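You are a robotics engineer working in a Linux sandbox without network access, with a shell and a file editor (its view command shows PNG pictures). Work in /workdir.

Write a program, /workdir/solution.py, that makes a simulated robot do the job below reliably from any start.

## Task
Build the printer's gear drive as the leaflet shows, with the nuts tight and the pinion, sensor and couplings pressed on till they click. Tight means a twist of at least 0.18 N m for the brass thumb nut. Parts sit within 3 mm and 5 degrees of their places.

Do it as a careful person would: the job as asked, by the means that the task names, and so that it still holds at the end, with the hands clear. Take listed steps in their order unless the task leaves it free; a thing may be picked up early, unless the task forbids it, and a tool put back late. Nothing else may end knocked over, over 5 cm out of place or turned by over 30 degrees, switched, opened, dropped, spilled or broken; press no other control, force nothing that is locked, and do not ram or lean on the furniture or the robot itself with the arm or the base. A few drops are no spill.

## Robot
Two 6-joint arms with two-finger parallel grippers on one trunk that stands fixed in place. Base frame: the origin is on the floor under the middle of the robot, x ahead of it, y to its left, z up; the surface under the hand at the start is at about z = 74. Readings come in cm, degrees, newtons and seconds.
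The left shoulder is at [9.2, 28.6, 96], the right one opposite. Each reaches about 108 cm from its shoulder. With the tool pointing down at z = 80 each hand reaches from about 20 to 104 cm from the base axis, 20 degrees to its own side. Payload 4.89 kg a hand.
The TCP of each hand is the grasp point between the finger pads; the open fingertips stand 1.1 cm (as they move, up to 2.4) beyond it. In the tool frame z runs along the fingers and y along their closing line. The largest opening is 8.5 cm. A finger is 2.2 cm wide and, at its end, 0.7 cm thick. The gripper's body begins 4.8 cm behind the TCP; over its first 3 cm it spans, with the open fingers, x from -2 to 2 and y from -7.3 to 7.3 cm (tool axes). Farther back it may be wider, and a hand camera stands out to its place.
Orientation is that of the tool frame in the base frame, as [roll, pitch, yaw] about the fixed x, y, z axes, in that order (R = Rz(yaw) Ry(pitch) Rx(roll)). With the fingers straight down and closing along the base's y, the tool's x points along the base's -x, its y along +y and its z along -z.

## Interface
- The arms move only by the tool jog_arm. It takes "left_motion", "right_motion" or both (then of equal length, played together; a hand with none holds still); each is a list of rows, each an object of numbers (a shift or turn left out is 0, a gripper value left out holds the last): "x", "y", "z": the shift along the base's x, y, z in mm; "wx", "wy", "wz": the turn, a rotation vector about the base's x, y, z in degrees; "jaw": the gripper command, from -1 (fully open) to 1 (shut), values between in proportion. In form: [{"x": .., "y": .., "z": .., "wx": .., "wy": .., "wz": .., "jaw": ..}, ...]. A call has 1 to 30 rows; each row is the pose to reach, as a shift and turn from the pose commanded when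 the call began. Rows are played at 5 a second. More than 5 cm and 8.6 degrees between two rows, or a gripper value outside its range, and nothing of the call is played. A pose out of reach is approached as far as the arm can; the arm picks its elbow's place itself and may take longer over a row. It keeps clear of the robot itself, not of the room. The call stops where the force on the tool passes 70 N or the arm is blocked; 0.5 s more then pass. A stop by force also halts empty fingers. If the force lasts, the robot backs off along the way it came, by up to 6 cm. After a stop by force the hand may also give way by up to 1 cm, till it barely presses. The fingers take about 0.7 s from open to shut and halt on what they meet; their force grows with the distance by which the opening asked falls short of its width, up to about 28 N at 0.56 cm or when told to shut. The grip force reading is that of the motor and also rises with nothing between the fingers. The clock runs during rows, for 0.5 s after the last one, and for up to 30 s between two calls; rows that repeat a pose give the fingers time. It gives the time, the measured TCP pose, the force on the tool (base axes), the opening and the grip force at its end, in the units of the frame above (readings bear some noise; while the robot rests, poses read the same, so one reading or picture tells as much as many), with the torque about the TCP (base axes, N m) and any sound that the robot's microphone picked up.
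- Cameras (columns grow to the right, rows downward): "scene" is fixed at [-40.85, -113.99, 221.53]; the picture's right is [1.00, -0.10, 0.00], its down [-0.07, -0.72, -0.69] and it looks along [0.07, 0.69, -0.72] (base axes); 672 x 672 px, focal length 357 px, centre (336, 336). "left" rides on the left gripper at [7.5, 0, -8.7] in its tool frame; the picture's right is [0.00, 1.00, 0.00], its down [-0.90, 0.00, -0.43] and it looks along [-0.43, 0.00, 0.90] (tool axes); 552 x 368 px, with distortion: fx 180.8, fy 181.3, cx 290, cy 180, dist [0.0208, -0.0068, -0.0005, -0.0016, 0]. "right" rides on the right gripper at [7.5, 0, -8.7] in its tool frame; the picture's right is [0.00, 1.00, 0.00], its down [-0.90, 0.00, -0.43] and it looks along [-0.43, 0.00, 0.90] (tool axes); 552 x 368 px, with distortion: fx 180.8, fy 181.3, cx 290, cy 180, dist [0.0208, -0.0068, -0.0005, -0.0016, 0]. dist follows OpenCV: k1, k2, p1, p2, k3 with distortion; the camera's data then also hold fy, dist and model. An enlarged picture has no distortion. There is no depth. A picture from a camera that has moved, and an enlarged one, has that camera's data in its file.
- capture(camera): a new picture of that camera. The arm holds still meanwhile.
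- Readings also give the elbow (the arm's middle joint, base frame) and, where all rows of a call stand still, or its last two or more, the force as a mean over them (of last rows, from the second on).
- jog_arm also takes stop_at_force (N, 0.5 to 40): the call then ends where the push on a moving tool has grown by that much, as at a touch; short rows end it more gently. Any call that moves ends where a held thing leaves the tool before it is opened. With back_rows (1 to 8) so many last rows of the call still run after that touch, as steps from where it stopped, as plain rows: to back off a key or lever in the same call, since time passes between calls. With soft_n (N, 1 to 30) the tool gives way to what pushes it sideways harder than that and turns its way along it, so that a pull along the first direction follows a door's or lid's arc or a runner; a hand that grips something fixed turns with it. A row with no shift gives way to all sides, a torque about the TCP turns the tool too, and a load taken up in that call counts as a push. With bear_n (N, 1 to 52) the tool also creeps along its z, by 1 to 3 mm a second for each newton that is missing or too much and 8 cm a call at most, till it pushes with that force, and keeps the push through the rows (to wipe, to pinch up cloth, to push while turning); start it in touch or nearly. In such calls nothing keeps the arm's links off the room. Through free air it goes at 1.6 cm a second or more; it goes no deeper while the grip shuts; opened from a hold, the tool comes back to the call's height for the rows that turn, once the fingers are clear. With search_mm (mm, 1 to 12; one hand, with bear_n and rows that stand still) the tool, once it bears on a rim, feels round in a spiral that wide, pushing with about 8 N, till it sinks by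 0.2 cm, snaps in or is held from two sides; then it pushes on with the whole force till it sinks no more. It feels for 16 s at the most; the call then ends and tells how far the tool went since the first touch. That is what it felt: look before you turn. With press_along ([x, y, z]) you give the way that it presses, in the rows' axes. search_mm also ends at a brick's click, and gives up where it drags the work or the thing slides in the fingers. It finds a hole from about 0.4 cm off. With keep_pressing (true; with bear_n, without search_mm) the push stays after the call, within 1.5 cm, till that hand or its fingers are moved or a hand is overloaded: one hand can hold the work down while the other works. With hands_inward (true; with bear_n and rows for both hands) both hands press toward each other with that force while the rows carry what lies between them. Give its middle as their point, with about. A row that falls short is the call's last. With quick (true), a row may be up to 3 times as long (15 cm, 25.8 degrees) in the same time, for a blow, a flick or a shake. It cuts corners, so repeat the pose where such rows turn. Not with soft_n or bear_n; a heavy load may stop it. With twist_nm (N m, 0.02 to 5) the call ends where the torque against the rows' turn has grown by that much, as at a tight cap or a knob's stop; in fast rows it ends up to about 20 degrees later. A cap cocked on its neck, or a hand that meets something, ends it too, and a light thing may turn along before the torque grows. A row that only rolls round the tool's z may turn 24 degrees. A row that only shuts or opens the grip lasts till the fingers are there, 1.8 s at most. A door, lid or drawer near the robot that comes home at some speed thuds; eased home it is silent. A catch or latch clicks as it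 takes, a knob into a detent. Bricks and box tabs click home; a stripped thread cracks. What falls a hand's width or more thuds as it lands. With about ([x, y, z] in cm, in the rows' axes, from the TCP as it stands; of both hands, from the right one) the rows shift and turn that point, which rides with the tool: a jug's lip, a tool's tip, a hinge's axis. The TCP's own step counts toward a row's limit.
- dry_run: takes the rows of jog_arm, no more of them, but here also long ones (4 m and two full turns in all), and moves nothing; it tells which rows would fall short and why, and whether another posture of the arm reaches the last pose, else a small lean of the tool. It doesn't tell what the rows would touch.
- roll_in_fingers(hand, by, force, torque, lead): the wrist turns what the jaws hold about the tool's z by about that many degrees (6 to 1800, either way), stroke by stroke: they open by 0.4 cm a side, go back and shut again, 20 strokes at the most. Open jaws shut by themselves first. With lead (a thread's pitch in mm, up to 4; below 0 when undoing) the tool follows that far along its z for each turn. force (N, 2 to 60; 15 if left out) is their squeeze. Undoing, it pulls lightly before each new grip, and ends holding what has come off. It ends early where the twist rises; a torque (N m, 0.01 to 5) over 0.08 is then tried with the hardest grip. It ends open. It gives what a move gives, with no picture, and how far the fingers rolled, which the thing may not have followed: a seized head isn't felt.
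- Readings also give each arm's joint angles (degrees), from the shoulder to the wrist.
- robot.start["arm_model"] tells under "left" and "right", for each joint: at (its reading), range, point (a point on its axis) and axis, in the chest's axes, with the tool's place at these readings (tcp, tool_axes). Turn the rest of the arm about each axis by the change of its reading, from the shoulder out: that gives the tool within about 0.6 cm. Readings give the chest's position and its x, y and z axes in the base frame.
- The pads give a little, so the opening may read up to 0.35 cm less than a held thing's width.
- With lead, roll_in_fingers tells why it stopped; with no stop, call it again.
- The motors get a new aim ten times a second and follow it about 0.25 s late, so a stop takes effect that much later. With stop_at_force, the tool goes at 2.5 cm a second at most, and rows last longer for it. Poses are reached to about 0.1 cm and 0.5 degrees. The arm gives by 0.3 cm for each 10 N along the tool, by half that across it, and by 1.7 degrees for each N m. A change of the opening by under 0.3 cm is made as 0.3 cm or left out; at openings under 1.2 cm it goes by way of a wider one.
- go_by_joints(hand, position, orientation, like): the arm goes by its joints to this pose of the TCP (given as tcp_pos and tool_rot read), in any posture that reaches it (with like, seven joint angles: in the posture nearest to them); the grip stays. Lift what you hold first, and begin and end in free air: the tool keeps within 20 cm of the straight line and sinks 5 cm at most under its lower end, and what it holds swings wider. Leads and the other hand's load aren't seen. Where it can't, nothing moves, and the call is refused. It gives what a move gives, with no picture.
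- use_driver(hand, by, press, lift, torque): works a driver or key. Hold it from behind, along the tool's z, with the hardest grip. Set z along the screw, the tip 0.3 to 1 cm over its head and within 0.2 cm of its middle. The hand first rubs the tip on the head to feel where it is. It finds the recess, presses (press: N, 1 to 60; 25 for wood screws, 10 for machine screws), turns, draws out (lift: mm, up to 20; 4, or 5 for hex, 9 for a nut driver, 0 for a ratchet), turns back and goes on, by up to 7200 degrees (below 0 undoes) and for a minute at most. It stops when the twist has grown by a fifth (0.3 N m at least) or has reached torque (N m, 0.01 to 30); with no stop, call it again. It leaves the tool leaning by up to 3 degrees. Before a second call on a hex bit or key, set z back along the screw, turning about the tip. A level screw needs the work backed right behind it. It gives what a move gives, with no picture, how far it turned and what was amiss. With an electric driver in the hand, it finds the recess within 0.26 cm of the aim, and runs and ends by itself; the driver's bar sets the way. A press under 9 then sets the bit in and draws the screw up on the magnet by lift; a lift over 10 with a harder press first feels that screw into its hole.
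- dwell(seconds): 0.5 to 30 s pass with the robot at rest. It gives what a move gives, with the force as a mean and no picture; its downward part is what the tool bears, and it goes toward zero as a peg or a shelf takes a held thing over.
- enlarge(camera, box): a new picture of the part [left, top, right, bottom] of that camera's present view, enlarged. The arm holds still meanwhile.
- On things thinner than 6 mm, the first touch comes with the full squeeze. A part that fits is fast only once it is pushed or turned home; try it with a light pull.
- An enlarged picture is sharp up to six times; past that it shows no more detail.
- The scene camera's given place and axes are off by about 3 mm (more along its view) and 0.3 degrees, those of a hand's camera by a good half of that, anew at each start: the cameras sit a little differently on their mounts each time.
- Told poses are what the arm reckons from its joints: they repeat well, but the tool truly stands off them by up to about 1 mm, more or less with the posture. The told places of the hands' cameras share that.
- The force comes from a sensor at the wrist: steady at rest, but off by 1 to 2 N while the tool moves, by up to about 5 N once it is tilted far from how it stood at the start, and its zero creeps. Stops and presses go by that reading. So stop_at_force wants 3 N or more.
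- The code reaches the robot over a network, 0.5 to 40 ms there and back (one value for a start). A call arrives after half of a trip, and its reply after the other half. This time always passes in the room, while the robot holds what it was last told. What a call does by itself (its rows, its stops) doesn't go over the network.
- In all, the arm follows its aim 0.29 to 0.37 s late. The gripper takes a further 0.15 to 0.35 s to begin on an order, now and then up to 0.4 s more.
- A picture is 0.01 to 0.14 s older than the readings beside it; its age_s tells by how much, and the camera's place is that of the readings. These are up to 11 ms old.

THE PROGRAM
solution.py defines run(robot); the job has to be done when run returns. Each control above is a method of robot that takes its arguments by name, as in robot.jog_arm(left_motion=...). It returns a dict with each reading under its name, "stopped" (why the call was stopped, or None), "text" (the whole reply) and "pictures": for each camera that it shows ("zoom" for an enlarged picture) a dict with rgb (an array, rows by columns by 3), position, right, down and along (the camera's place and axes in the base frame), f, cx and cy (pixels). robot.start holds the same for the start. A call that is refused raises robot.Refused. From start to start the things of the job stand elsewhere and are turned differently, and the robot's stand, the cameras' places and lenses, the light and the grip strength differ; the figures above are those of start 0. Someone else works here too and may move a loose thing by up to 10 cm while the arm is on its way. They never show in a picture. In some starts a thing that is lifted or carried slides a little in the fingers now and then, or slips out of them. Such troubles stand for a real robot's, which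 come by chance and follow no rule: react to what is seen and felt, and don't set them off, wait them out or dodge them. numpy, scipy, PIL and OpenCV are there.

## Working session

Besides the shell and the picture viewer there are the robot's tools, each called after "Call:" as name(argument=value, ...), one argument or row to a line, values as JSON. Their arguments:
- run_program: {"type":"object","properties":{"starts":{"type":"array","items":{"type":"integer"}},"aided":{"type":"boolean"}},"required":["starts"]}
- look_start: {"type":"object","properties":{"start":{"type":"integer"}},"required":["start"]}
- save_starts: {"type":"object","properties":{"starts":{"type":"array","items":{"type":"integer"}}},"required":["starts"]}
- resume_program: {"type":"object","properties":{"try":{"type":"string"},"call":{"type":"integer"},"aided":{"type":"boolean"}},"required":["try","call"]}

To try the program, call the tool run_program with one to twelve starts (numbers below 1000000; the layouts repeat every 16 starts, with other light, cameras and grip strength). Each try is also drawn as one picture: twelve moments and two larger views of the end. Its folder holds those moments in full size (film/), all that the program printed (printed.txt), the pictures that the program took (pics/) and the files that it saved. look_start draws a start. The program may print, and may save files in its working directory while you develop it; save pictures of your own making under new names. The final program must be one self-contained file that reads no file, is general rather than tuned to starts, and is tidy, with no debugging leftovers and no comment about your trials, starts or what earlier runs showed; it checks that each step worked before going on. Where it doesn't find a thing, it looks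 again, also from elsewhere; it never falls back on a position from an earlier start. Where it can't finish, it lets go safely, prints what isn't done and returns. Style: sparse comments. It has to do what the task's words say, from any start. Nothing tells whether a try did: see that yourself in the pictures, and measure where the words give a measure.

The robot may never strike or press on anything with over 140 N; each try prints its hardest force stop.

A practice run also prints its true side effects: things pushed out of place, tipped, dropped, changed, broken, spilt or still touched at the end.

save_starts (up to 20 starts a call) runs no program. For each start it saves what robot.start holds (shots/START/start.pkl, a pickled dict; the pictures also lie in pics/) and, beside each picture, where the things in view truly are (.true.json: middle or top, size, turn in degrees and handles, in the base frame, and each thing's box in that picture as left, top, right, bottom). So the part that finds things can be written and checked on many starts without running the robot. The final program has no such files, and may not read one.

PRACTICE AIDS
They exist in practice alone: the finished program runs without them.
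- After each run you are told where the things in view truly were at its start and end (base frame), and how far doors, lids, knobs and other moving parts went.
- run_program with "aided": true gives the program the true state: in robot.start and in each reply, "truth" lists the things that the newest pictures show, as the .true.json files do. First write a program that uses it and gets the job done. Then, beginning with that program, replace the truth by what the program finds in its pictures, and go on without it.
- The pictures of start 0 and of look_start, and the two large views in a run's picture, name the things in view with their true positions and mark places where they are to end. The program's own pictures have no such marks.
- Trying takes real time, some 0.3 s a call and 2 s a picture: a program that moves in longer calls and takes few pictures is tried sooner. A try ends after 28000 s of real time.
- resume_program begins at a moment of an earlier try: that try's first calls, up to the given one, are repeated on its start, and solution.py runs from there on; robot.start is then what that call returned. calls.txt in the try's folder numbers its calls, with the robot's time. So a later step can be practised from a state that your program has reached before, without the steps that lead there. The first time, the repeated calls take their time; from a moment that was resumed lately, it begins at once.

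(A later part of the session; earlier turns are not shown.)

```bash
cd /workdir && cat src/g_build.py
```

```text
ATTEMPTS = 14
OPEN, NUT_WIDTH = 8.5, 2.6
Overview = namedtuple("Overview", "hand T view frame")


class Retry(Exception):
    """This go at a part failed, and the part has to be looked for anew."""


class Stuck(Exception):
    """The job can't go on."""


def tips_at(points, width, leans=(0,)):
    """Tool poses of every turn with the fingertips at one of these points."""
    turns = [pose(turn(axis, lean)) @ SPINS @ pose(DOWN) for lean in leans for axis in circle(8 if lean else 1)]
    return np.concatenate([pose(p=point) @ backed(np.concatenate(turns), tip_reach(width)) for point in points])


class Builder:
    def __init__(self, robot):
        self.robot, self.scene = robot, Scene()
        self.left, self.right = self.hands = Hand(robot, "left"), Hand(robot, "right")
        self.hand, self.overview = None, None
        self.load, self.rel, self.held_width = None, None, 0.0
        self.last_seen = {}

    # Moving

    def obstacles(self, but=None):
        return Obstacles(self.scene.bodies(but) if self.scene.frame else [])

    def park(self, hand):
        home = pose(DOWN, (48, hand.sign * 52, 105))
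        for _ in range(3):
            if hand.move(*route(hand, home, hand.width, self.obstacles())):
                return
            hand.move(shifted(hand.T, (-6, 0, 3)))
        raise Stuck(f"the {hand.side} arm can't get out of the way")

    def use(self, hand):
        if self.hand not in (hand, None):
            self.park(self.hand)
        self.hand = hand

    def travel(self, goal, width=None):
        load = apply(self.rel, self.load.skin) if self.load else None
        size = self.held_width if self.load else max(self.hand.width, width or 0)
        clear = self.hand.move(*route(self.hand, goal, size, self.obstacles(), load), width=width, step=2.5 if self.load else 4)
        self.check_load()
        if not clear:
            raise Retry("the arm was stopped on its way")

    def approach(self, poses, width, part=None, hands=None):
        """Brings a hand to just short of whichever of these poses it takes best, and tells that pose."""
        obstacles, options = self.obstacles(part), []
        for hand in hands or self.hands:
            costs = hand.strain(poses, 3) + (tilt(poses) / 10) ** 2 + turned(poses, hand.T) / 100 + (hand is not self.hand)
            options.append((hand, *cheapest(costs, lambda i: obstacles.crowding(hand, poses[i], width, wanted=0.8))))
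        hand, i, _ = min(options, key=lambda option: option[2])
        if i is None:
            raise Retry("the place can't be reached")
        self.use(hand)
        self.travel(backed(poses[i], 3.5), width and width + JAW_GAP)
        return poses[i]

    def check_load(self):
        if self.load and self.hand.width < self.held_width - 0.45:
            self.last_seen[self.load], self.load = self.hand.T[:3, 3] * [1, 1, 0] + Z * (TABLE + 1), None
            raise Retry("it slipped out of the fingers")

    # Looking

    def inspect(self, point, span, distance, hand=None, width=OPEN, **wishes):
        """A picture of the point from above, by the given hand or by the one that gets there best."""
        obstacles = self.obstacles()
        options = [(one, *viewpoint(one, point, distance, obstacles, **wishes)) for one in ([hand] if hand else self.hands)]
        hand, T, _ = min(options, key=lambda option: option[2] + 0.6 * (option[0] is not self.hand))
        if T is None:
            raise Retry("the place can't be looked at")
        self.use(hand)
        self.travel(T, width)
        return hand.look(point, span)

    def survey(self, hand, height):
        self.use(hand)
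        views = []
        for x, y in ((62, 45), (90, 45), (90, 15), (62, 15)):
            self.travel(pose(DOWN, (min(84, x + 5), y * hand.sign, height)), OPEN)
            views.append(hand.look(np.array([x, y * hand.sign, TABLE]), height - 69))
            self.scene.classify(views[-1])
        return views

    def locate_frame(self, view):
        scene = self.scene
        if scene.track_frame(view) > FRAME_SEEN:
            return
        view = self.inspect(scene.frame.T[:3, 3], 36, 34, self.hand, yaws=range(-30, 31, 15))
        if scene.track_frame(view) < FRAME_SEEN:
            scene.classify(view)
            score, frame = scene.find_frame([view])
            if score > FRAME_SEEN:
                scene.move_frame(frame)
                scene.track_frame(view)

    def oversee(self):
        """A picture of the whole frame, which is kept to show later what has fallen on it."""
        view = self.inspect(self.scene.frame.T[:3, 3] + Z, 25, 25, self.hand, yaws=(-15, 0, 15))
        hand, T = self.hand, self.hand.T
        self.locate_frame(view)
        return Overview(hand, T, view, self.scene.frame.T)

    def review(self, kind):
        """Looks for what has come to lie on and round the frame since the last step."""
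        then = self.overview
        self.use(then.hand)
        self.travel(then.T, OPEN)
        view = then.hand.look(then.frame[:3, 3] + Z, 25)
        self.locate_frame(view)
        view.compare(then.view, then.frame @ inv(self.scene.frame.T))
        self.scene.scan(view, kind)

    def calibrate(self, hand, views, first):
        """Measures the hand's height on the plate and its camera's place on the frame, and corrects its earlier views."""
        scene = self.scene
        close = [self.inspect(scene.frame.T[:3, 3], 22, 24, hand, yaws=(yaw - 15, yaw, yaw + 15)) for yaw in (-75, 0, 75)]
        score, rough = fit_sheet([FRAME], scene.frame.T, close[1:2], (0,))
        if score < 0.5:
            raise Retry("the frame isn't where it was seen")
        spots = [(x, y, 1.2) for x, y in ((-5.8, 5), (-5.8, -6), (5.8, 5), (5.8, -7), (-4, 11), (4, -0.8))]
        T = self.approach(tips_at(apply(scene.frame.T, spots), 0), 0, hands=[hand])
        hand.move(T, step=1.5)
        hand.move(shifted(T, -Z * 2.2), step=0.15, stop_at_force=3)
        offset = Z * (PLATE + tip_reach(0) - hand.T[2, 3])
        hand.move(shifted(T, Z * 5), step=2)
        if abs(offset[2]) > 0.5:
            raise Retry("the plate wasn't felt")
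        for view in close:
            view.T = shifted(view.T, offset)
        seen, twist = calibrate(at_height(rough, PLATE), close)
        if first:
            scene.frame = seen
        gap = scene.frame.T[:3, 3] - seen.T[:3, 3]
        offset += gap * (np.linalg.norm(gap) < 0.4)
        hand.offset, hand.mount, hand.T = hand.offset + offset, hand.mount @ twist, shifted(hand.T, offset)
        for view in views:
            view.T = shifted(view.T @ twist, offset)

    def prepare(self):
        scene = self.scene
        self.park(self.left)
        for height in (102, 110, 106):
            try:
                right, left = self.survey(self.right, height), self.survey(self.left, height)
                score, frame = max(scene.find_frame(left), scene.find_frame(right), key=lambda found: found[0])
                if score < 0.45:
                    raise Retry("the frame wasn't found")
                scene.frame = frame
                scene.find_fixtures(right + left)
                self.calibrate(self.left, left, True)
                self.calibrate(self.right, right, False)
                scene.find_fixtures(right + left)
                for view in left + right:
                    scene.scan(view)
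                self.overview = self.oversee()
                return
            except Retry as why:
                print(f"Looking round: {why}")
        raise Stuck("the frame couldn't be made out")

    def find(self, kind, attempt):
        """A loose part of this kind. While one is missing or in doubt, the table is searched, beginning where one was last."""
        scene, least = self.scene, 0.6 if attempt % 3 == 2 else 0.35
        last, doubtful = self.last_seen.get(kind, scene.frame.T[:3, 3]), scene.withdraw(kind, least)
        grid = [scene.frame.T[:3, 3] + [x, y, -2] for x in (-24, -6, 12) for y in (-48, -16, 16, 48)]
        for spot in [last] + sorted(grid, key=lambda spot: np.linalg.norm(spot - last)):
            if scene.missing(kind) <= 0:
                break
            try:
                yaws = range(60, 121, 15) if attempt % 4 == 3 else range(-30, 31, 15)
                scene.scan(self.inspect(spot, 26, 30, yaws=yaws), kind)
            except Retry:
                continue
            doubtful += scene.withdraw(kind, least)
        if scene.missing(kind) > 0 and doubtful:
            scene.loose.append(max(doubtful, key=scene.credit))
        known = [part for part in scene.loose if part.kind is kind]
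        if not known:
            raise Retry("it wasn't found")
        return max(known, key=lambda part: min(scene.credit(part), 0.7) + 0.1 * part.axis[2] + 0.3 * (part.middle[2] > PLATE)
                   + 0.05 * attempt * np.random.random())

    # Handling a part

    def seat(self, kind, place):
        return self.scene.frame.T @ pose(p=(*PLACES[place][:2], SEAT_HEIGHTS.get(kind.name, 0)))

    def pick(self, kind, place, attempt, done):
        """Finds a part and takes it; tells where it is to be put."""
        def plan_for(part, staying=False):
            obstacles = self.obstacles(part)
            goals = [seat_goal(kind, self.seat(kind, place)), table_goal("stand", part, obstacles, 4 + 3 * done.count("stand"))]
            if part.axis[2] < 0.8:
                goals.append(table_goal("lay", part, obstacles, 7.7 + 4 * done.count("lay")))
                goals += [table_goal("carry", part, obstacles, 16)] * ("carry" not in done)
            return plan_grasp(self.hands, self.hand, part, goals, obstacles, staying, 0.3 * attempt)

        def examined(part, views):
            self.last_seen[kind] = part.middle
            part = self.scene.examine(part, views)
            if not part:
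                raise Retry("it isn't where it was seen")
            if plan := plan_for(part, len(views) > 1):
                return part, plan
            if len(views) == 1:
                return examined(part, views + [self.inspect(part.middle, span, max(18, span), self.hand, slants=(35, 45))])
            self.drag(part)
            raise Retry("it can't be gripped as it lies")

        part = self.find(kind, attempt)
        plan, span, views = plan_for(part), max(12, 2.3 * kind.radius), []
        for tries in range(4):
            if not views or plan.hand is not self.hand:
                wishes = {"hand": plan.hand, "like": plan.T} if plan and (attempt < 2 or views) else {}
                views = [self.inspect(part.middle, span, max(20, span), width=5, **wishes)]
                part, plan = examined(part, views)
            if plan.hand is self.hand or tries > 0:
                self.use(plan.hand)
                self.travel(backed(plan.T, 4.5), plan.width + JAW_GAP)
                part, plan = examined(part, views + [plan.hand.look(part.middle, span - 2)])
                if plan.hand is self.hand and turned(plan.T, self.hand.T) < 25:
                    break
        else:
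            self.use(plan.hand)
            self.travel(backed(plan.T, 4.5), plan.width + JAW_GAP)
        self.take(part, plan)
        return plan.goal

    def drag(self, part):
        """Draws a part into the open, with the shut fingertips on its top."""
        skin = apply(part.T, part.kind.skin)
        top = skin[skin[:, 2] > skin[:, 2].max() - 0.15].mean(0)
        T = self.approach(tips_at([top, *(top + 0.4 * circle(6))], 0, (0, 12, 25)), 0, part)
        hand = self.hand
        hand.move(shifted(T, 0.8 * Z), step=1.5)
        hand.move(shifted(T, -0.8 * Z), step=0.15, stop_at_force=3)
        slide, T = way_to_open(hand, part, self.obstacles(part)), shifted(hand.T, -0.1 * Z)
        hand.move(T)
        hand.move(shifted(T, slide), step=0.4, stop_at_force=6)
        hand.move(shifted(hand.T, 4 * Z), step=1.5)

    def take(self, part, plan):
        hand, kind = plan.hand, part.kind
        hand.move(backed(plan.T, 4.5), backed(plan.T, 2.8), width=plan.width + JAW_GAP)
        hand.move(plan.T, step=0.5, stop_at_force=6)
        if hand.at(plan.T):
            hand.grip(0)
        if abs(hand.width - plan.width) > 0.35:
            hand.grip(plan.width + JAW_GAP)
            hand.move(backed(plan.T, 4.5), step=1.5)
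            raise Retry("the grip missed")
        self.scene.loose = [other for other in self.scene.loose if other is not part and (other.kind is not kind or kind.count > 1)]
        self.load, self.rel, self.held_width = kind, plan.rel, hand.width
        way = way_out(hand, Part(Body(kind, hand.T @ plan.rel)), plan.width, self.obstacles())
        free = hand.move(*[hand.within_reach(shifted(hand.T, shift)) for shift in way], step=1.0, stop_at_force=10)
        self.check_load()
        if not free and hand.T[2, 3] < plan.T[2, 3] + 2.5:
            self.release()
            raise Retry("it is caught on something")

    def put_pose(self, goal, staying=False):
        return put_pose(self.hand, self.load, self.rel, self.held_width, goal, self.obstacles(), 7, staying)[0]

    def see_load(self):
        """Measures how the part lies in the fingers; tells the picture."""
        hand, kind = self.hand, self.load
        held = Body(kind, hand.T @ self.rel)
        view = hand.look(held.middle - Z, max(12, 2.3 * kind.radius))
        self.check_load()
        held = polish(held, [view], leeway=(2, 8, 2, 0.12, 0.05, 0.25), axes=hand.T[:3, :3], margin=0.09)
        if held.score > 0.35:
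            self.rel = inv(hand.T) @ held.T
        view.covers.append(Body(kind.coloured, hand.T @ self.rel))
        return view

    def release(self):
        hand, part = self.hand, Part(Body(self.load, self.hand.T @ self.rel), 0.6)
        self.load, self.last_seen[part.kind] = None, part.middle
        self.scene.loose.append(part)
        hand.grip(self.held_width + JAW_GAP)
        hand.move(backed(hand.T, 1.5), backed(hand.T, 4.5), step=1.5)
        return part

    def set_down(self, goal):
        T = self.put_pose(goal)
        if T is None:
            raise Retry("there's no way to set it down")
        self.travel(shifted(T, Z * 2.5))
        self.see_load()
        better = self.put_pose(goal, True)
        T = T if better is None else better
        self.hand.move(shifted(T, Z * 2.5), shifted(T, Z * 0.6), step=2)
        self.hand.move(shifted(T, -Z * 0.15), step=0.15, stop_at_force=3)
        self.check_load()
        self.release()

    def put_aside(self):
        """Leaves the hand empty and in free air."""
        if self.load:
            self.hand.move(shifted(self.hand.T, Z * 3), step=1.5)
            part = Body(self.load, self.hand.T @ self.rel)
            for lift, name in itertools.product((0, 0.6, 1.5), ("stand", "lay", "carry")):
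                try:
                    return self.load and self.set_down(table_goal(name, part, self.obstacles(), lift=lift))
                except Retry:
                    continue
        if self.load:
            self.release()

    # Fitting a part

    def lower_on(self, kind, place):
        """Brings the held part over its pin and feels it on."""
        def seat_pose(staying):
            T = self.put_pose(seat_goal(kind, self.seat(kind, place)), staying)
            if T is None:
                raise Retry("it can't be brought to its place as it is held")
            return T

        hand, rise = self.hand, PLACES[place][2] - SEAT_HEIGHTS.get(kind.name, 0)
        hand.clicked = False
        self.travel(shifted(seat_pose(False), Z * (rise + 1.0)))
        for _ in range(3):
            if self.scene.track_frame(self.see_load()) < 0.8 * FRAME_SEEN:
                raise Retry("the frame isn't where it was seen")
            T = seat_pose(True)
            hand.move(shifted(T, Z * (rise + 1.0)), shifted(T, Z * (rise + 0.25)), step=1.0)
            self.check_load()
            hand.jog([hand.T] * 3, bear_n=6, search_mm=4, press_along=[0, 0, -1])
            self.check_load()
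            left = hand.T[2, 3] - T[2, 3]
            if -0.5 < left < (rise - 0.12 if kind.name in PRESSED else 0.85 if kind.name == "nut" else 0.3):
                return
            hand.move(shifted(hand.T, Z * (rise + 1.0 - left)), step=1.0)
        raise Retry("it didn't go on")

    def push_home(self, part, place):
        """Presses on the part's top with the shut fingertips."""
        top = self.seat(part.kind, place)[:3, 3] + Z * part.kind.height
        T = self.approach(tips_at([top + Z], 0, (0, 6, 12, 18)), 0, part)
        self.hand.clicked = False
        self.hand.move(T, step=1.5)
        self.hand.press((8, 18, 26, 34, 40))
        self.hand.move(backed(T, 3.5), step=1.5)
        if not self.hand.clicked:
            raise Retry("it didn't click")

    def tighten(self, nut, place):
        def over_stud(z):
            return np.r_[self.seat(nut.kind, place)[:2, 3], z]

        T = self.approach(tips_at([over_stud(nut.T[2, 3] + 0.45)], NUT_WIDTH), NUT_WIDTH, nut)
        hand, lowest, tight = self.hand, PLATE + COVER_TOP + 0.4 + tip_reach(NUT_WIDTH), False
        for _ in range(8):
            self.scene.track_frame(hand.look(nut.middle, 16), [nut])
            T = pose(T[:3, :3], over_stud(np.clip(hand.T[2, 3], lowest, max(lowest, T[2, 3]))))
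            hand.move(T, width=NUT_WIDTH + JAW_GAP, step=1.0)
            reply = hand.note(self.robot.roll_in_fingers(hand=hand.side, by=1800, force=20, torque=0.27, lead=1.0))
            if tight := "torque asked" in (reply["stopped"] or ""):
                break
        hand.move(shifted(hand.T, Z * 4.5), width=NUT_WIDTH + JAW_GAP, step=1.5)
        if not tight:
            raise Stuck("a nut doesn't come tight")

    def verify(self, part, place, felt):
        """Enters the part as fitted, if it was felt to take hold or is seen in its place."""
        scene, seated = self.scene, Part(Body(part.kind, self.seat(part.kind, place)))
        scene.loose.remove(part)
        scene.mounted.append(seated)
        overview = self.oversee()
        if not (felt or scene.shows(seated, overview.view) > 0.42):
            scene.mounted.pop()
            raise Retry("it isn't seen in its place")
        self.overview = overview
        if sum(other.kind is part.kind for other in scene.mounted) == part.kind.count:
            scene.loose = [other for other in scene.loose if other.kind is not part.kind]

    def fit_part(self, kind, place, attempt):
        done = []
        while (goal := self.pick(kind, place, attempt, done)).name != "seat":
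            self.set_down(goal)
            done.append(goal.name)
            if len(done) > 4:
                raise Retry("it can't be turned the right way up")
        self.lower_on(kind, place)
        if kind.name in PRESSED:
            self.hand.press((14, 19, 25))
        part = self.release()
        if kind.name == "nut":
            self.tighten(part, place)
        elif kind.name in PRESSED and not self.hand.clicked:
            self.push_home(part, place)
        self.verify(part, place, kind.name in PRESSED + ("nut",))

    def mount(self, kind, place):
        before = len(self.scene.mounted)
        for attempt in range(ATTEMPTS):
            try:
                if attempt:
                    self.review(kind)
                self.fit_part(kind, place, attempt)
            except Retry as why:
                print(f"{kind.name} for {place}: {why}")
                self.put_aside()
            if len(self.scene.mounted) > before:
                return
        raise Stuck(f"the {kind.name} couldn't be fitted")


def run(robot):
    builder, steps = Builder(robot), list(STEPS)
    try:
        builder.prepare()
        while steps:
            builder.mount(KINDS[steps[0][0]], steps[0][1])
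            steps.pop(0)
    except (Stuck, Retry, robot.Refused) as why:
        print(f"Stopped: {why}. Not done:", ", ".join(f"{name} ({place})" for name, place in steps))
        builder.put_aside()
    if builder.hand:
        builder.park(builder.hand)
```

```bash
cd /workdir && cat src/c_see.py && cat tmp/t48.py
```

```text
# Colours are log(red / green) and log(blue / green), less those of the wooden top; a third figure is log brightness.
WOOD, BOARD_TONE, PLATE_TONE = (0.18, -0.3, 4.8), (-0.25, 0.34, -0.13), (-0.15, 0.23, 0.15)
COLOURS = [("grey", -0.15, 0.25), ("yellow", -0.02, -0.46), ("yellow", 0.1, -0.8), ("wood", 0, 0), ("wood", 0.05, -0.1),
           ("board", -0.25, 0.34), ("board", -0.3, 0.4), ("blue", -0.52, 0.63), ("purple", 0.08, 0.72), ("red", 0.55, 0.16),
           ("green", -0.57, -0.27), ("orange", 0.37, -0.22), ("orange", 0.45, -0.65), ("teal", -0.89, 0.23)]


def disc(radius):
    return cv2.getStructuringElement(cv2.MORPH_ELLIPSE, (2 * int(radius + 0.5) + 1,) * 2)


class View:
    """An enlarged picture with its camera's pose (axes: right, down, along)."""

    def __init__(self, picture, T, covers=()):
        self.rgb, self.T, self.covers = picture["rgb"], T, list(covers)
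        self.f, self.centre = picture["f"], np.array([picture["cx"], picture["cy"]]) - 0.5
        self.size = np.array(self.rgb.shape[1::-1])
        self.blurs, self.changed = {}, False

    @property
    def eye(self):
        return self.T[:3, 3]

    def project(self, points):
        d = (points - self.eye) @ self.T[:3, :3]
        return d[..., :2] / np.maximum(d[..., 2:], 0.1) * self.f + self.centre

    def scale(self, point):
        return self.f / max((point - self.eye) @ self.T[:3, 2], 1.0)

    def inside(self, pixels, border=2):
        return ((pixels > border) & (pixels < self.size - 1 - border)).all(-1)

    def ground(self, pixels, z):
        d = (np.asarray(pixels, float) - self.centre) / self.f
        rays = np.concatenate([d, np.ones_like(d[..., :1])], -1) @ self.T[:3, :3].T
        return self.eye + rays * (z - self.eye[2]) / np.minimum(rays[..., 2:], -0.02)

    def sample(self, pixels, blur):
        level = max(0, int(round(2 * np.log2(max(blur, 0.1) / 0.8))))
        if level not in self.blurs:
            self.blurs[level] = cv2.GaussianBlur(self.rgb * np.float32(256), (0, 0), 0.8 * 2 ** (level / 2)).astype(np.uint16)
        return cv2.remap(self.blurs[level], pixels.astype(np.float32), None, cv2.INTER_LINEAR, borderMode=cv2.BORDER_REPLICATE) / 256

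    def paint(self, bodies, grow=0.0):
        mask = np.zeros(self.size[::-1], np.uint8)
        for body in bodies:
            rim = int(2 * grow * min(self.scale(body.middle), 60))
            for solid in body.shape.solids:
                pixels = self.project(apply(body.T, solid.corners()))
                hull = cv2.convexHull(np.clip(pixels, -2e4, 2e4).round().astype(np.int32))
                cv2.fillConvexPoly(mask, hull, 1)
                if rim:
                    cv2.polylines(mask, [hull], True, 1, rim)
        return mask > 0

    def classify(self, surfaces=()):
        """Names each pixel's colour, with the picture balanced on the surfaces that should show, wood by default."""
        logs = np.log(cv2.GaussianBlur(self.rgb.astype(np.float32), (0, 0), 1.0) + 4)
        tone = logs @ np.array([[1, 0, 0.33], [-1, -1, 0.34], [0, 1, 0.33]], np.float32)
        off = tone.copy()
        for body, expected in surfaces:
            mask = self.paint([body])
            off[mask] = tone[mask] - expected
        off, shift = off[::6, ::6].reshape(-1, 3), np.array(WOOD)
        for reach in (0.2, 0.14, 0.1, 0.07, 0.05):
            near = np.linalg.norm(off[:, :2] - shift[:2], axis=1) < reach
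            if near.sum() > 30:
                shift = np.median(off[near], axis=0)
        u, v, self.light = np.moveaxis(tone - shift.astype(np.float32), 2, 0)
        self.labels = np.argmin([np.hypot(u - a, v - b) for _, a, b in COLOURS], axis=0).astype(np.uint8)
        glare = self.rgb[..., :2].min(2) > 232
        self.labels[glare] = self.rgb[..., 2][glare] < 195

    def compare(self, earlier, shift):
        """Marks what has changed since an earlier view from this place; shift takes the frame back to where it stood then."""
        grid = np.stack(np.meshgrid(*map(np.arange, self.size)), -1)
        pixels = earlier.project(apply(shift, self.ground(grid, PLATE + 1.4)))
        now, then = (np.log(picture + 10).astype(np.float32) for picture in (self.sample(grid, 1.1), earlier.sample(pixels, 1.1)))
        now -= np.median(now - then, axis=(0, 1))
        change = np.maximum(now - cv2.dilate(then, disc(1.5)), cv2.erode(then, disc(1.5)) - now).max(2)
        change = cv2.GaussianBlur(np.clip(change, 0, 0.12) * earlier.inside(pixels), (0, 0), 2) > 0.035
        self.changed = binary_fill_holes(cv2.morphologyEx(change.astype(np.uint8), cv2.MORPH_CLOSE, disc(6)))

    def mask(self, colour):
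        return np.array([name == colour for name, _, _ in COLOURS])[self.labels]


def match_edges(body, view, spread, covers=()):
    """For each shown edge point: its place, the direction across it, the way to the picture's edge, and how much that tells."""
    points, along, toothed = body.edges(view.eye, list(covers) + view.covers)
    pixels = view.project(points)
    keep = view.inside(pixels, 4)
    points, along, toothed, pixels = points[keep], along[keep], toothed[keep], pixels[keep]
    across = unit(np.cross(along, points - view.eye))
    per_cm = (view.project(points + 0.01 * across) - pixels) * 100
    tangent = unit(view.project(points + 0.01 * along) - pixels)
    per_cm -= tangent * (per_cm * tangent).sum(1, keepdims=True)
    way, strength = np.zeros(len(points)), np.zeros(len(points))
    scale = view.scale(body.middle)
    for group, least in ((~toothed, 0.8 / scale), (toothed, max(0.8 / scale, 0.07))):
        if not group.any():
            continue
        blur = max(spread / 3, least)
        wide = max(spread, 1.5 * blur)
        steps = np.arange(-12, 13) * wide / 5
        line = pixels[group, None] + steps[:, None] * per_cm[group, None]
        colours = view.sample(line, blur * scale)
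        slope = np.linalg.norm(colours[:, 2:] - colours[:, :-2], axis=2) / (0.4 * wide) * max(blur, 1.3 / scale)
        steps = steps[1:-1]
        contrast = slope / (colours[:, 1:-1].mean(2) + 15)
        worth = contrast / (contrast + 0.1) * np.exp(-0.5 * (steps / wide) ** 2)
        worth[:, 1:-1] *= (slope[:, 1:-1] >= slope[:, 2:]) & (slope[:, 1:-1] >= slope[:, :-2])
        best = worth[:, 1:-1].argmax(1) + 1
        rows = np.arange(len(best))
        a, b, c = slope[rows, best - 1], slope[rows, best], slope[rows, best + 1]
        way[group] = steps[best] + np.clip(0.5 * (a - c) / np.minimum(a - 2 * b + c, -1e-6), -0.5, 0.5) * wide / 5
        strength[group] = (worth[rows, best] > 0) / (1 + (0.04 / (contrast[rows, best] + 1e-6)) ** 2)
        if group is not toothed:
            cross = np.stack([unit(per_cm[group]), -unit(per_cm[group]), tangent[group], -tangent[group]], 1)
            round_it = view.sample((pixels[group] + way[group, None] * per_cm[group])[:, None] + cross, blur * scale)
            over, beside = ((round_it[:, ::2] - round_it[:, 1::2]) ** 2).sum(2).T
            strength[group] *= over / (over + 4 * beside + 1e-6)
    slack = np.where(toothed, max(spread, 0.1), max(spread, 1.2 / scale))
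    return points, across, way, strength, slack, np.where(toothed, 0.4, 1.0)


COARSE = (0.4, 0.3, 0.2, 0.14, 0.1, 0.07, 0.05, 0.035, 0.025)
FINE = COARSE[3:]


def edge_rows(body, view, spread, covers):
    points, across, way, strength, slack, _ = match_edges(body, view, spread, covers)
    weight = np.sqrt(strength / (1 + (2 * way / slack) ** 2)) / slack / 4
    return points, across * weight[:, None], way * weight


def solve(rows, gaps):
    return np.linalg.lstsq(np.concatenate(rows), np.concatenate(gaps), rcond=None)[0]


def fit(body, views, leeway, spreads=COARSE, covers=(), axes=np.eye(3), floor=0.0):
    """The body moved onto the pictures' edges. Leeway: expected error about (degrees) and along (cm) the axes."""
    stiff = np.kron(np.eye(2), axes.T) / np.r_[np.radians(leeway[:3]), leeway[3:]][:, None]
    body, moved = Body(body.shape, body.T), np.zeros(6)
    for spread in spreads:
        rows, gaps = [stiff], [-stiff @ moved]
        for view in views:
            points, across, way = edge_rows(body, view, spread, covers)
            rows.append(np.c_[np.cross(points - body.middle, across), across])
            gaps.append(way)
        step = solve(rows, gaps)
        sink = floor - 0.12 - apply(nudged(body.T, step, body.middle), body.shape.corners)[:, 2].min()
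        if sink > 0:
            step = solve(rows + [[[0, 0, 0, 0, 0, 300]]], gaps + [[300 * (step[5] + sink)]])
        body.T = nudged(body.T, step, body.middle)
        moved += step
    return body


def edge_score(body, views, covers=(), spread=0.04):
    """The share of the body's edges that the pictures show."""
    way, strength, slack, weight = np.concatenate([match_edges(body, view, spread, covers)[2:] for view in views], axis=1)
    return (weight * strength * np.exp(-0.5 * (way / slack) ** 2)).sum() / max(weight.sum(), 30)


def calibrate(frame, views):
    """The frame's place at its known height and the camera's error on its mount that together suit all the views."""
    frame, error, moved = Body(frame.shape, frame.T), np.eye(4), np.zeros(12)
    stiff = 1 / np.r_[np.radians([0.05, 0.05, 10]), 2, 2, 0.005, np.radians([0.15] * 3), [0.25] * 3]
    for spread in COARSE + COARSE[-1:]:
        rows, gaps = [np.diag(stiff)], [-stiff * moved]
        for view in views:
            points, across, way = edge_rows(frame, view, spread, ())
            R = view.T[:3, :3]
            rows.append(np.c_[np.cross(points - frame.middle, across), across, -np.cross(points - view.eye, across) @ R, -across @ R])
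            gaps.append(way)
        step = solve(rows, gaps)
        frame.T = nudged(frame.T, step[:6], frame.T[:3, 3])
        change = nudged(np.eye(4), step[6:], np.zeros(3))
        error, moved = error @ change, moved + step
        for view in views:
            view.T = view.T @ change
    return frame, error
from rv import *
def bal(rgb,shift=WOOD,reaches=(0.2,0.14,0.1,0.07,0.05)):
    logs=np.log(cv2.GaussianBlur(rgb.astype(np.float32),(0,0),1.0)+4)
    off=(logs@np.array([[1,0,0.33],[-1,-1,0.34],[0,1,0.33]],np.float32))[::6,::6].reshape(-1,3); shift=np.array(shift)
    for r in reaches:
        near=np.linalg.norm(off[:,:2]-shift[:2],axis=1)<r
        if near.sum()>30: shift=np.median(off[near],axis=0)
    return shift
A=[];seen=set()
for d in sorted(glob.glob('/workdir/runs/0[12]*_start*')):
    k=d.split('start')[-1]
    pics=sorted(glob.glob(d+'/pics/*_zoom.png'),key=lambda p:int(os.path.basename(p).split('_')[0]))[:8]
    if k in seen or len(pics)<8 or d.split('/')[-1][:3] in('017','018'): continue
    seen.add(k)
    for P in (pics[:4],pics[4:]):
        ims=[cv2.imread(p)[:,:,::-1] for p in P]; S=np.array([bal(i) for i in ims]); m=np.median(S,0); A.append(m)
        dev=np.linalg.norm((S-m)[:,:2],axis=1); S2=np.array([bal(i,m,(0.1,0.07,0.05)) for i in ims]); dev2=np.linalg.norm((S2-m)[:,:2],axis=1)
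        if dev.max()>0.06 or dev2.max()>0.06: print(k,m.round(2),dev.round(2),dev2.round(2))
A=np.array(A); print(len(A),A.mean(0),A.std(0),A.min(0),A.max(0), np.linalg.norm(A[:,:2]-WOOD[:2],axis=1).max())
```

```bash
cd /workdir && cat src/e_scene.py
```

```text
FRAME_SEEN, SURE = 0.38, 0.66
UNDER_PLATE = Block(-6.8, 6.8, -12, 12, -0.95, -0.4)


def find_sheets(views, colour, z, half_x, half_y, turns, backed=False):
    """The likeliest poses of a rectangle of this colour with something else round it, from a map of the top."""
    cell = 0.5
    xs, ys = np.arange(35, 130, cell), np.arange(-75, 75, cell)
    points = np.stack(np.meshgrid(xs, ys, [z], indexing="ij"), -1)[:, :, 0]
    votes, count = np.zeros((2,) + points.shape[:2], np.float32)
    for view in views:
        value = view.mask(colour) - 1.0 * view.mask("wood") - 0.5 * (view.mask("board") & (colour != "board"))
        shown = ~view.paint(view.covers, 0.3)
        pixels = view.project(points).astype(np.float32)
        votes += cv2.remap((value * shown).astype(np.float32), pixels, None, cv2.INTER_LINEAR)
        count += cv2.remap(shown.astype(np.float32), pixels, None, cv2.INTER_LINEAR)
    votes /= np.maximum(count, 1)
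    steps = np.arange(-48, 49) * cell
    grid = np.stack(np.meshgrid(steps, steps, [0], indexing="ij"), -1)[:, :, 0]
    found = []
    for degrees in turns:
        x, y, _ = np.moveaxis(grid @ turn(Z, degrees), 2, 0)
        out = np.maximum(abs(x) - half_x, abs(y) - half_y)
        kernel = (np.clip(-2 * out / cell, -1, 1) * (out < 2) * ~(backed & (x > half_x))).astype(np.float32)
        worth = cv2.filter2D(votes, -1, kernel / abs(kernel).sum(), borderType=cv2.BORDER_CONSTANT)
        for _ in range(2):
            _, best, _, (j, i) = cv2.minMaxLoc(worth)
            found.append((best, pose(turn(Z, degrees), points[i, j])))
            cv2.circle(worth, (j, i), int(half_y / cell), -1, -1)
    found.sort(key=lambda f: -f[0])
    return [(worth, T) for i, (worth, T) in enumerate(found)
            if all(np.linalg.norm(T[:3, 3] - other[:3, 3]) > half_y for _, other in found[:i])][:2]


def fit_sheet(shapes, T, views, turns, rise=0.6):
    """The shape and turn that suit the pictures best, with the score."""
    views = [view for view in views if view.inside(view.project(apply(T, shapes[0].corners[:8])), 0).any()]
    leeway = (0.05, 0.05, 5, 1, 1, rise)
    slab = fit(Body(Shape(shapes[0].solids[:1], gap=0.5), T), views, leeway, (0.8, 0.6, 0.4, 0.3, 0.2, 0.14))
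    options = [fit(Body(shape, slab.T @ pose(turn(Z, degrees))), views, leeway, FINE[:3]) for shape in shapes for degrees in turns]
    return max(((edge_score(body, views, spread=0.1) if views else 0, body) for body in options), key=lambda o: o[0])


def at_height(body, z):
    return Body(body.shape, shifted(body.T, Z * (z - body.T[2, 3])))


def stencil(body, view, zoom):
    """The body's coloured outline as a small picture, its top face counting double, and that picture's corner."""
    outlines = [view.project(apply(body.T, solid.corners())) * zoom for solid in body.shape.coloured.solids]
    low = np.floor(np.concatenate(outlines).min(0))
    picture = np.zeros((np.concatenate(outlines).max(0) - low + 2).astype(int)[::-1], np.float32)
    shiny = body.shape.name == "sleeve"
    for pixels in outlines:
        cv2.fillConvexPoly(picture, cv2.convexHull(((pixels - low) * 16).astype(np.int32)), 0.5 if shiny else 1, shift=4)
    if shiny and body.axis @ unit(view.eye - body.middle) > 0.5:
        cv2.fillConvexPoly(picture, ((outlines[0][len(outlines[0]) // 2:] - low) * 16).astype(np.int32), 1.5, shift=4)
    return picture, low


def overlap(body, view, evidence):
    """The share of the body's outline that has its colour, and how much of that colour it explains."""
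    picture, low = stencil(body, view, 1.0)
    shown = cv2.warpAffine(evidence, np.c_[np.eye(2), -low], picture.shape[::-1]) * picture
    return np.maximum(shown, 0).sum() / picture.sum(), np.maximum(shown, 0.2 * shown).sum()


def shadowless(view, evidence, kind):
    """The evidence without what is too light, on the plate, for a dark part."""
    return np.where(view.plate & (evidence != 0) & (view.light > min(kind.shade[1], 0.4 * kind.shade[1] - 0.15)), np.float32(-1), evidence)


def polish(body, views, covers=(), floor=0.0, leeway=(20, 20, 20, 0.6, 0.6, 0.4), axes=np.eye(3), margin=0.02):
    """The best fit from starts round this pose, as a part with its score."""
    def tried(T, spreads):
        moved = fit(Body(body.shape, T), views, leeway, spreads, covers, axes, floor)
        return Part(moved, edge_score(moved, views, covers))

    best = max(tried(body.T, COARSE), tried(body.T, FINE), key=lambda part: part.score)
    tilt = 2 if body.shape.radius > 5 else 14
    for _ in range(3):
        if best.score > 0.85:
            break
        pivot = apply(best.T, body.shape.centre)
        steps = [np.r_[np.radians(tilt) * axis @ best.T[:3, :3].T, 0, 0, 0] for axis in circle(6)]
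        steps += [np.r_[0, 0, 0, way] for way in [*0.3 * circle(4), *np.outer((-0.5, 0.5, 1.0), unit(views[0].eye - pivot))]]
        other = max((tried(nudged(best.T, step, pivot), COARSE[2:]) for step in steps), key=lambda part: part.score)
        if other.score < best.score + margin:
            break
        best = other
    return best


def righted(body, direction):
    return Body(body.shape, nudged(body.T, np.r_[np.radians(rotvec(swing(direction, Z))), 0, 0, 0], body.middle))


def settle(part, views, covers, floor):
    """The part set square on its floor, if the pictures allow that."""
    R, up = part.T[:3, :3], part.T[2, :3]
    square = abs(up) < 0.14
    if not (square[2] or square[:2].all()):
        return part
    body = righted(part, R @ np.where(square, 0, up))
    drop = floor - body.corners()[:, 2].min()
    resting = abs(drop) < 0.4 and (abs(up[2]) > 0.9 or not any(getattr(solid, "teeth", False) for solid in part.shape.solids))
    body.T = shifted(body.T, Z * drop * resting)
    body = fit(body, views, (0.01, 0.01, 5, 0.3, 0.3, 0.002 if resting else 0.2), FINE, covers)
    score = edge_score(body, views, covers)
    return Part(body, score) if score > part.score - 0.08 else part


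class Part(Body):
    def __init__(self, body, score=1.0):
        super().__init__(body.shape, body.T)
        self.kind, self.score = body.shape, score

    def opaque(self):
        return Body(self.kind.coloured, self.T)


class Scene:
    """What is known to stand on the table."""

    def __init__(self):
        self.frame, self.leaflet = None, None
        self.boards, self.loose, self.mounted, self.refuted = [], [], [], []

    def find_frame(self, views):
        """Looks for the plate anywhere in the views; tells how well it was seen."""
        sheets = find_sheets(views, "grey", PLATE, 7.2, 12.5, range(-90, 90, 4))
        found = [fit_sheet([FRAME], T, views, (0, 180)) for worth, T in sheets if worth > 0.4]
        score, frame = max(found, key=lambda option: option[0], default=(0, None))
        return score, frame and at_height(frame, PLATE)

    def find_fixtures(self, views):
        sheets = find_sheets(views, "board", TABLE + 0.6, 12.5, 13.5, range(-90, 90, 4))
        self.boards = [at_height(fit_sheet(BOARDS, T, views, (0, 180), 0.1)[1], TABLE + 0.6) for worth, T in sheets if worth > 0.4]
        worth, T = find_sheets(views, "grey", TABLE, 1.0, 21, range(-30, 31), backed=True)[0]
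        if worth > 0.4:
            self.leaflet = Body(LEAFLET, T @ pose(turn(Y, LEAFLET_LEAN), -X))

    def fixtures(self):
        return [self.frame, Body(FEET, self.frame.T)] + self.boards + [self.leaflet] * bool(self.leaflet)

    def bodies(self, but=None):
        return [body for body in self.fixtures() + self.loose + self.mounted if body is not but]

    def floor(self, point):
        """The height of the table, board, plate or cover under this point."""
        heights = [TABLE]
        for body in self.boards + [self.frame] + [part for part in self.loose + self.mounted if part.kind.name == "cover"]:
            slab = body.shape.solids[0]
            x, y, z = apply(inv(body.T), point) - slab.middle
            if abs(x) < slab.half[0] + 0.1 and abs(y) < slab.half[1] + 0.1 and z > 0:
                heights.append(point[2] - z + slab.half[2])
        return max(heights)

    def bed(self, body):
        """The lowest floor that a body may touch."""
        return min(self.floor(body.middle + way * body.shape.radius) for way in circle(6))

    def floors(self, view, pixel, kind):
        """The heights on which a part seen at this pixel may rest."""
        point = view.ground(pixel, TABLE + 1) + 1.5 * Z
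        if (abs(apply(inv(self.frame.T), point))[:2] > (37, 58)).any():
            return []
        is_cover, covered = kind.name == "cover", any(part.kind.name == "cover" for part in self.mounted)
        heights = sorted({round(self.floor(point + way), 1) + 0.8 * is_cover for way in circle(4)})
        if FRAME.solids[0].distance(apply(inv(self.frame.T), view.ground([pixel], PLATE + 2)) * [1, 1, 0])[0] < 1.5 + 3 * is_cover:
            heights += [PLATE + z for z in ((1.4, 2.8, 4.3) if is_cover else (COVER_TOP,) if covered else (0, 0.9, 1.8, 2.7))]
        return heights

    def sunk(self, body):
        """Whether a part in this pose would be inside the plate or a fitted part."""
        points = apply(body.T, np.r_[body.shape.skin, [body.shape.centre]])
        return (UNDER_PLATE.distance(apply(inv(self.frame.T), points)).min() < 0
                or any(part.distance(points).min() < -0.38 for part in self.mounted))

    def classify(self, view):
        view.classify([(board, BOARD_TONE) for board in self.boards] + [(self.frame, PLATE_TONE)] * bool(self.frame))
        view.plate = view.paint([self.frame] * bool(self.frame))

    def covers(self, view, body):
        """The bodies that may hide some of this one."""
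        ray = unit(view.eye - body.middle)
        others = [self.frame] + [part.opaque() for part in self.loose + self.mounted if part is not body]
        return [other for other in others if np.linalg.norm(np.cross(other.middle - body.middle, ray)) < other.shape.radius + body.shape.radius]

    def evidence(self, view, colour, on_cover=True):
        """1 where the colour shows and nothing known explains it, -1 where it doesn't show, 0 where that is open."""
        parts, grey = self.loose + self.mounted, colour == "grey"
        solid = [part.opaque() for part in parts]
        alike = [part for part in parts if part.kind.colour == colour]
        shows, other = view.mask(colour), view.paint(view.covers + [self.leaflet] * bool(self.leaflet), 0.2)
        value = np.where(shows, 1.0, -1.0).astype(np.float32)
        value[view.paint(solid + [self.frame] * grey) & ~shows] = 0
        value[other | view.paint((solid if on_cover else parts) + [self.frame] if grey else alike, 0.2)] = 0
        if grey:
            pins = Body(Shape(FRAME.solids[1:]), self.frame.T)
            bare = view.plate & shows & ~other & ~view.paint(solid + [pins], 0.15)
            value[bare] = np.where(view.light[bare] < -0.2, 1, -0.15)
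        known = [part.opaque() for part in self.loose] + [part for part in self.mounted if part.kind.count > 1]
        value[view.changed & shows & ~view.paint(view.covers + known, 0.2)] = 1
        return value

    def guesses(self, view, evidence, blob, kind, floor, most):
        """The poses of a part on this floor whose outlines suit a patch of colour best."""
        pixel, middle = np.argwhere(blob).mean(0)[::-1], kind.coloured.middle
        radius = kind.coloured.radius * view.scale(view.ground(pixel, floor + 1))
        if not 0.25 < blob.sum() / radius ** 2 < 14:
            return []
        zoom = min(1.0, 14 / radius)
        reach = int(zoom * (2 * radius + 0.5 * np.sqrt(blob.sum())))
        origin = np.round(pixel * zoom) - reach
        patch = cv2.warpAffine(evidence, np.c_[np.eye(2) * zoom, -origin], (2 * reach, 2 * reach))
        found = []
        for family in kind.attitudes:
            height = floor - (kind.corners @ family[0][2]).min() + middle @ family[0][2]
            tries = []
            for R in family:
                picture, low = stencil(Body(kind, pose(R, view.ground(pixel, height) - R @ middle)), view, zoom)
                if max(picture.shape) < 2 * reach:
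                    _, gain, _, at = cv2.minMaxLoc(cv2.matchTemplate(patch, picture, cv2.TM_CCORR))
                    T = pose(R, view.ground(pixel + (origin + at - low) / zoom, height) - R @ middle)
                    tries.append((gain * kind.odds(R), T))
            tries.sort(key=lambda t: -t[0])
            found += tries[:4 if kind.name == "cover" else 2]
            found += [(gain, T) for gain, T in tries if T[:2, 2] @ tries[0][1][:2, 2] < 0][:most > 5]
        order = sorted(range(len(found)), key=lambda i: -found[i][0])[:most]
        return [Body(kind, T) for i, (gain, T) in enumerate(found) if gain > 0 and (i in order or T[2, 2] > 0.999 or abs(T[2, 2]) < 0.01)]

    def merit(self, part, view, evidence):
        fill, gain = overlap(part, view, evidence)
        return max(gain, 1.0) * part.score ** 3 * part.kind.odds(part.T[:3, :3]) * (fill > 0.3 or 0.1) * (0.05 if self.sunk(part) else 1)

    def candidates(self, view, evidence, blob, kind, thorough):
        """Poses of a part that may explain a patch of colour, the best first."""
        found = []
        for floor in self.floors(view, np.argwhere(blob).mean(0)[::-1], kind):
            for body in self.guesses(view, evidence, blob, kind, floor, 30 if thorough else 5):
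                covers = self.covers(view, body)
                body = fit(body, [view], (12, 12, 12, 0.5, 0.5, 0.3), COARSE[1:-2], covers, floor=self.bed(body))
                found.append(Part(body, edge_score(body, [view], covers, 0.05)))
        found.sort(key=lambda part: -self.merit(part, view, evidence))
        if thorough:
            found = [part for i, part in enumerate(found) if all(angle(part.axis, other.axis) > 20 for other in found[:i])]
            found = [polish(part, [view], self.covers(view, part), self.bed(part)) for part in found[:4]]
        return sorted(found[:4], key=lambda part: -self.merit(part, view, evidence))

    def identify(self, view, evidence, blob, kinds, sought):
        """The part that best explains a patch of colour, or None."""
        def best_of(parts):
            parts = [part for part in parts if part.score > part.kind.least_score and overlap(part, view, maps[part.kind])[0] > 0.3]
            return max(parts, key=lambda part: self.merit(part, view, maps[part.kind]) * (1 + (self.missing(part.kind) > 0)), default=None)

        shade = np.median(view.light[blob])
        maps = {kind: shadowless(view, evidence, kind) for kind in kinds
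                if kind.shade[0] - 0.4 * (kind is sought) < shade < kind.shade[1] + 0.4 * (kind is sought)}
        best = best_of(part for kind in maps for part in self.candidates(view, maps[kind], blob, kind, False))
        if sought in maps and self.missing(sought) > 0 and not (best and best.score > SURE):
            best = best_of(self.candidates(view, maps[sought], blob, sought, True) + [best] * bool(best))
        return None if best is None or self.sunk(best) else best

    def scan(self, view, sought=None):
        """Checks the known loose parts in a picture, and looks in it for others, hardest for the kind sought."""
        self.classify(view)
        hidden = view.paint(view.covers, 0.3)
        for part in list(self.loose):
            pixels = view.project(apply(part.T, part.kind.coloured.corners))
            if view.inside(pixels).all() and not hidden[tuple(pixels.astype(int).T[::-1])].any():
                covers = self.covers(view, part)
                moved = fit(part, [view], (4, 4, 4, 0.3, 0.3, 0.2), FINE[:3], covers)
                score = edge_score(moved, [view], covers, 0.05)
                if score < 0.8 * part.score:
                    self.loose.remove(part)
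                elif score > part.score:
                    part.T, part.score = moved.T, score
        scale = view.scale(view.ground(view.size / 2, TABLE + 1))
        wanted = [kind for kind in KINDS.values() if sum(part.kind is kind for part in self.mounted) < kind.count]
        for colour in sorted({kind.colour for kind in wanted}, key=lambda colour: (colour == "grey", colour)):
            tried = np.zeros(view.labels.shape, bool)
            for _ in range(12):
                evidence = self.evidence(view, colour, bool(sought) and sought.colour == colour)
                smooth = cv2.GaussianBlur(((evidence > 0) & ~tried).astype(np.float32), (0, 0), 0.2 * scale)
                _, blobs, stats, _ = cv2.connectedComponentsWithStats((smooth > 0.5).astype(np.uint8))
                areas = stats[:, cv2.CC_STAT_AREA] / scale ** 2
                areas[0] = areas[areas > 90] = 0
                if areas.max() < 0.6:
                    break
                blob = blobs == areas.argmax()
                part = self.identify(view, evidence, blob, [kind for kind in wanted if kind.colour == colour], sought)
                self.loose += [part] * bool(part)
                tried |= view.paint([part], 0.2) if part and (view.paint([part]) & blob).any() else blob
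        view.blurs.clear()

    def examine(self, part, views):
        """The part as these close pictures show it, or None if it isn't there."""
        def merit(found):
            upended = len(views) == 1 and found.axis[2] * part.axis[2] < -0.9 and not kind.reversible
            return self.merit(found, view, evidence) * (0.15 if upended else 1)

        def best_shifted(body, ways):
            options = [fit(Body(kind, shifted(body.T, way)), views, (12, 12, 12, 0.5, 0.5, 0.3), COARSE[:6], covers, floor=floor) for way in ways]
            return max((Part(option, edge_score(option, views, covers, 0.07)) for option in options), key=merit)

        kind, view = part.kind, views[-1]
        self.loose = [other for other in self.loose if other is not part]
        self.scan(view)
        core = part.opaque()
        twins = [other for other in self.loose if other.kind.colour == kind.colour
                 and min(core.distance(other.middle[None])[0], other.distance(core.middle[None])[0]) < 0.5 + 2 * (kind.name == "cover")]
        self.loose = [other for other in self.loose if other not in twins]
        covers, evidence = self.covers(view, part), shadowless(view, self.evidence(view, kind.colour), kind)
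        starts = [other for other in twins if other.kind is kind] + [part]
        floor = min(self.bed(start) for start in starts)
        if abs(part.axis[2]) > 0.95 and kind.name in ("pinion", "coupling", "nut", "sensor"):
            starts.append(Body(kind, part.T @ kind.flip))
        best = max((polish(start, views, covers, floor) for start in starts), key=merit)
        if best.score < SURE:
            blob = view.paint([core], 0.4) & (evidence > 0)
            starts = [best, best_shifted(righted(part, part.axis), [0 * Z, *0.5 * circle(6), *circle(12)])]
            starts += self.candidates(view, evidence, blob, kind, True) if blob.any() else []
            depths = [way * unit(one.eye - best.middle) for one in views for way in (-1.4, -0.7, 0, 0.7, 1.4)]
            best = max([best] + [polish(best_shifted(start, depths), views, covers, floor) for start in starts], key=merit)
        best = settle(best, views, covers, self.floor(best.middle))
        scores = [edge_score(best, [one], covers) for one in views]
        coloured = overlap(best, view, view.mask(kind.colour).astype(np.float32))[0] > 0.25
        fitted = any(other.kind is kind and np.linalg.norm(other.middle - best.middle) < 1 for other in self.mounted)
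        there = not fitted and (scores[-1] > SURE or coloured and min(scores) > max(kind.least_score, 0.7 * best.score))
        self.loose += [best] if there else twins
        self.refuted += [] if there else [part]
        return best if there else None

    def shows(self, part, view):
        covers = self.covers(view, part)[1:]
        return edge_score(fit(part, [view], (1, 1, 1, 0.03, 0.03, 0.1), FINE, covers), [view], covers)

    def sketch(self, view, covers):
        """The edges of the frame and of the parts on it that show in a view, as one body. The cover is clear."""
        opaque = [self.frame] + [part.opaque() for part in self.mounted]
        edges = np.concatenate([np.c_[body.edges(view.eye, opaque[:i] + opaque[i + 1:] + list(covers))]
                                for i, body in enumerate([self.frame] + self.mounted)])
        edges = edges[view.inside(view.project(edges[:, :3]), -20)]
        return Body(Shape([], [edges[::1 + len(edges) // 1200]]), np.eye(4)) if len(edges) else None

    def track_frame(self, view, covers=()):
        """Follows a small shift of the frame; tells how well the picture shows it."""
        def tried(T, spreads):
            moved = fit(Body(drawn.shape, T), [view], (0.01, 0.01, 1, 0.4, 0.4, 0.005), spreads)
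            return Part(moved, edge_score(moved, [view]))

        drawn = self.sketch(view, covers)
        if not drawn:
            return 0
        best = max(tried(drawn.T, COARSE[1:]), tried(drawn.T, FINE), key=lambda found: found.score)
        for way in (0.9, 0.5, 0.25) * int(best.score < 0.5 or np.linalg.norm(best.middle - drawn.middle) > 0.1):
            starts = [nudged(best.T, np.r_[0, 0, 0.03 * way * (-1) ** i, way * side], best.middle) for i, side in enumerate(circle(8))]
            other = max((tried(T, COARSE[1:]) for T in starts), key=lambda found: found.score)
            best = other if other.score > best.score + 0.01 else best
        if best.score > FRAME_SEEN:
            self.move_frame(Body(FRAME, best.T @ self.frame.T))
        return best.score

    def move_frame(self, frame):
        change = frame.T @ inv(self.frame.T)
        self.frame = frame
        for part in self.mounted:
            part.T = change @ part.T

    def credit(self, part):
        """A part's score, less for each time that it was looked for there in vain."""
        vain = sum(other.kind is part.kind and np.linalg.norm(other.middle - part.middle) < 2.5 for other in self.refuted)
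        return part.score - 0.15 * vain

    def withdraw(self, kind, least):
        """Strikes the doubtful parts of this kind off the list, and tells them."""
        doubtful = [part for part in self.loose if part.kind is kind and self.credit(part) < least]
        self.loose = [part for part in self.loose if part not in doubtful]
        return doubtful

    def missing(self, kind):
        return kind.count - sum(part.kind is kind for part in self.loose + self.mounted)
```

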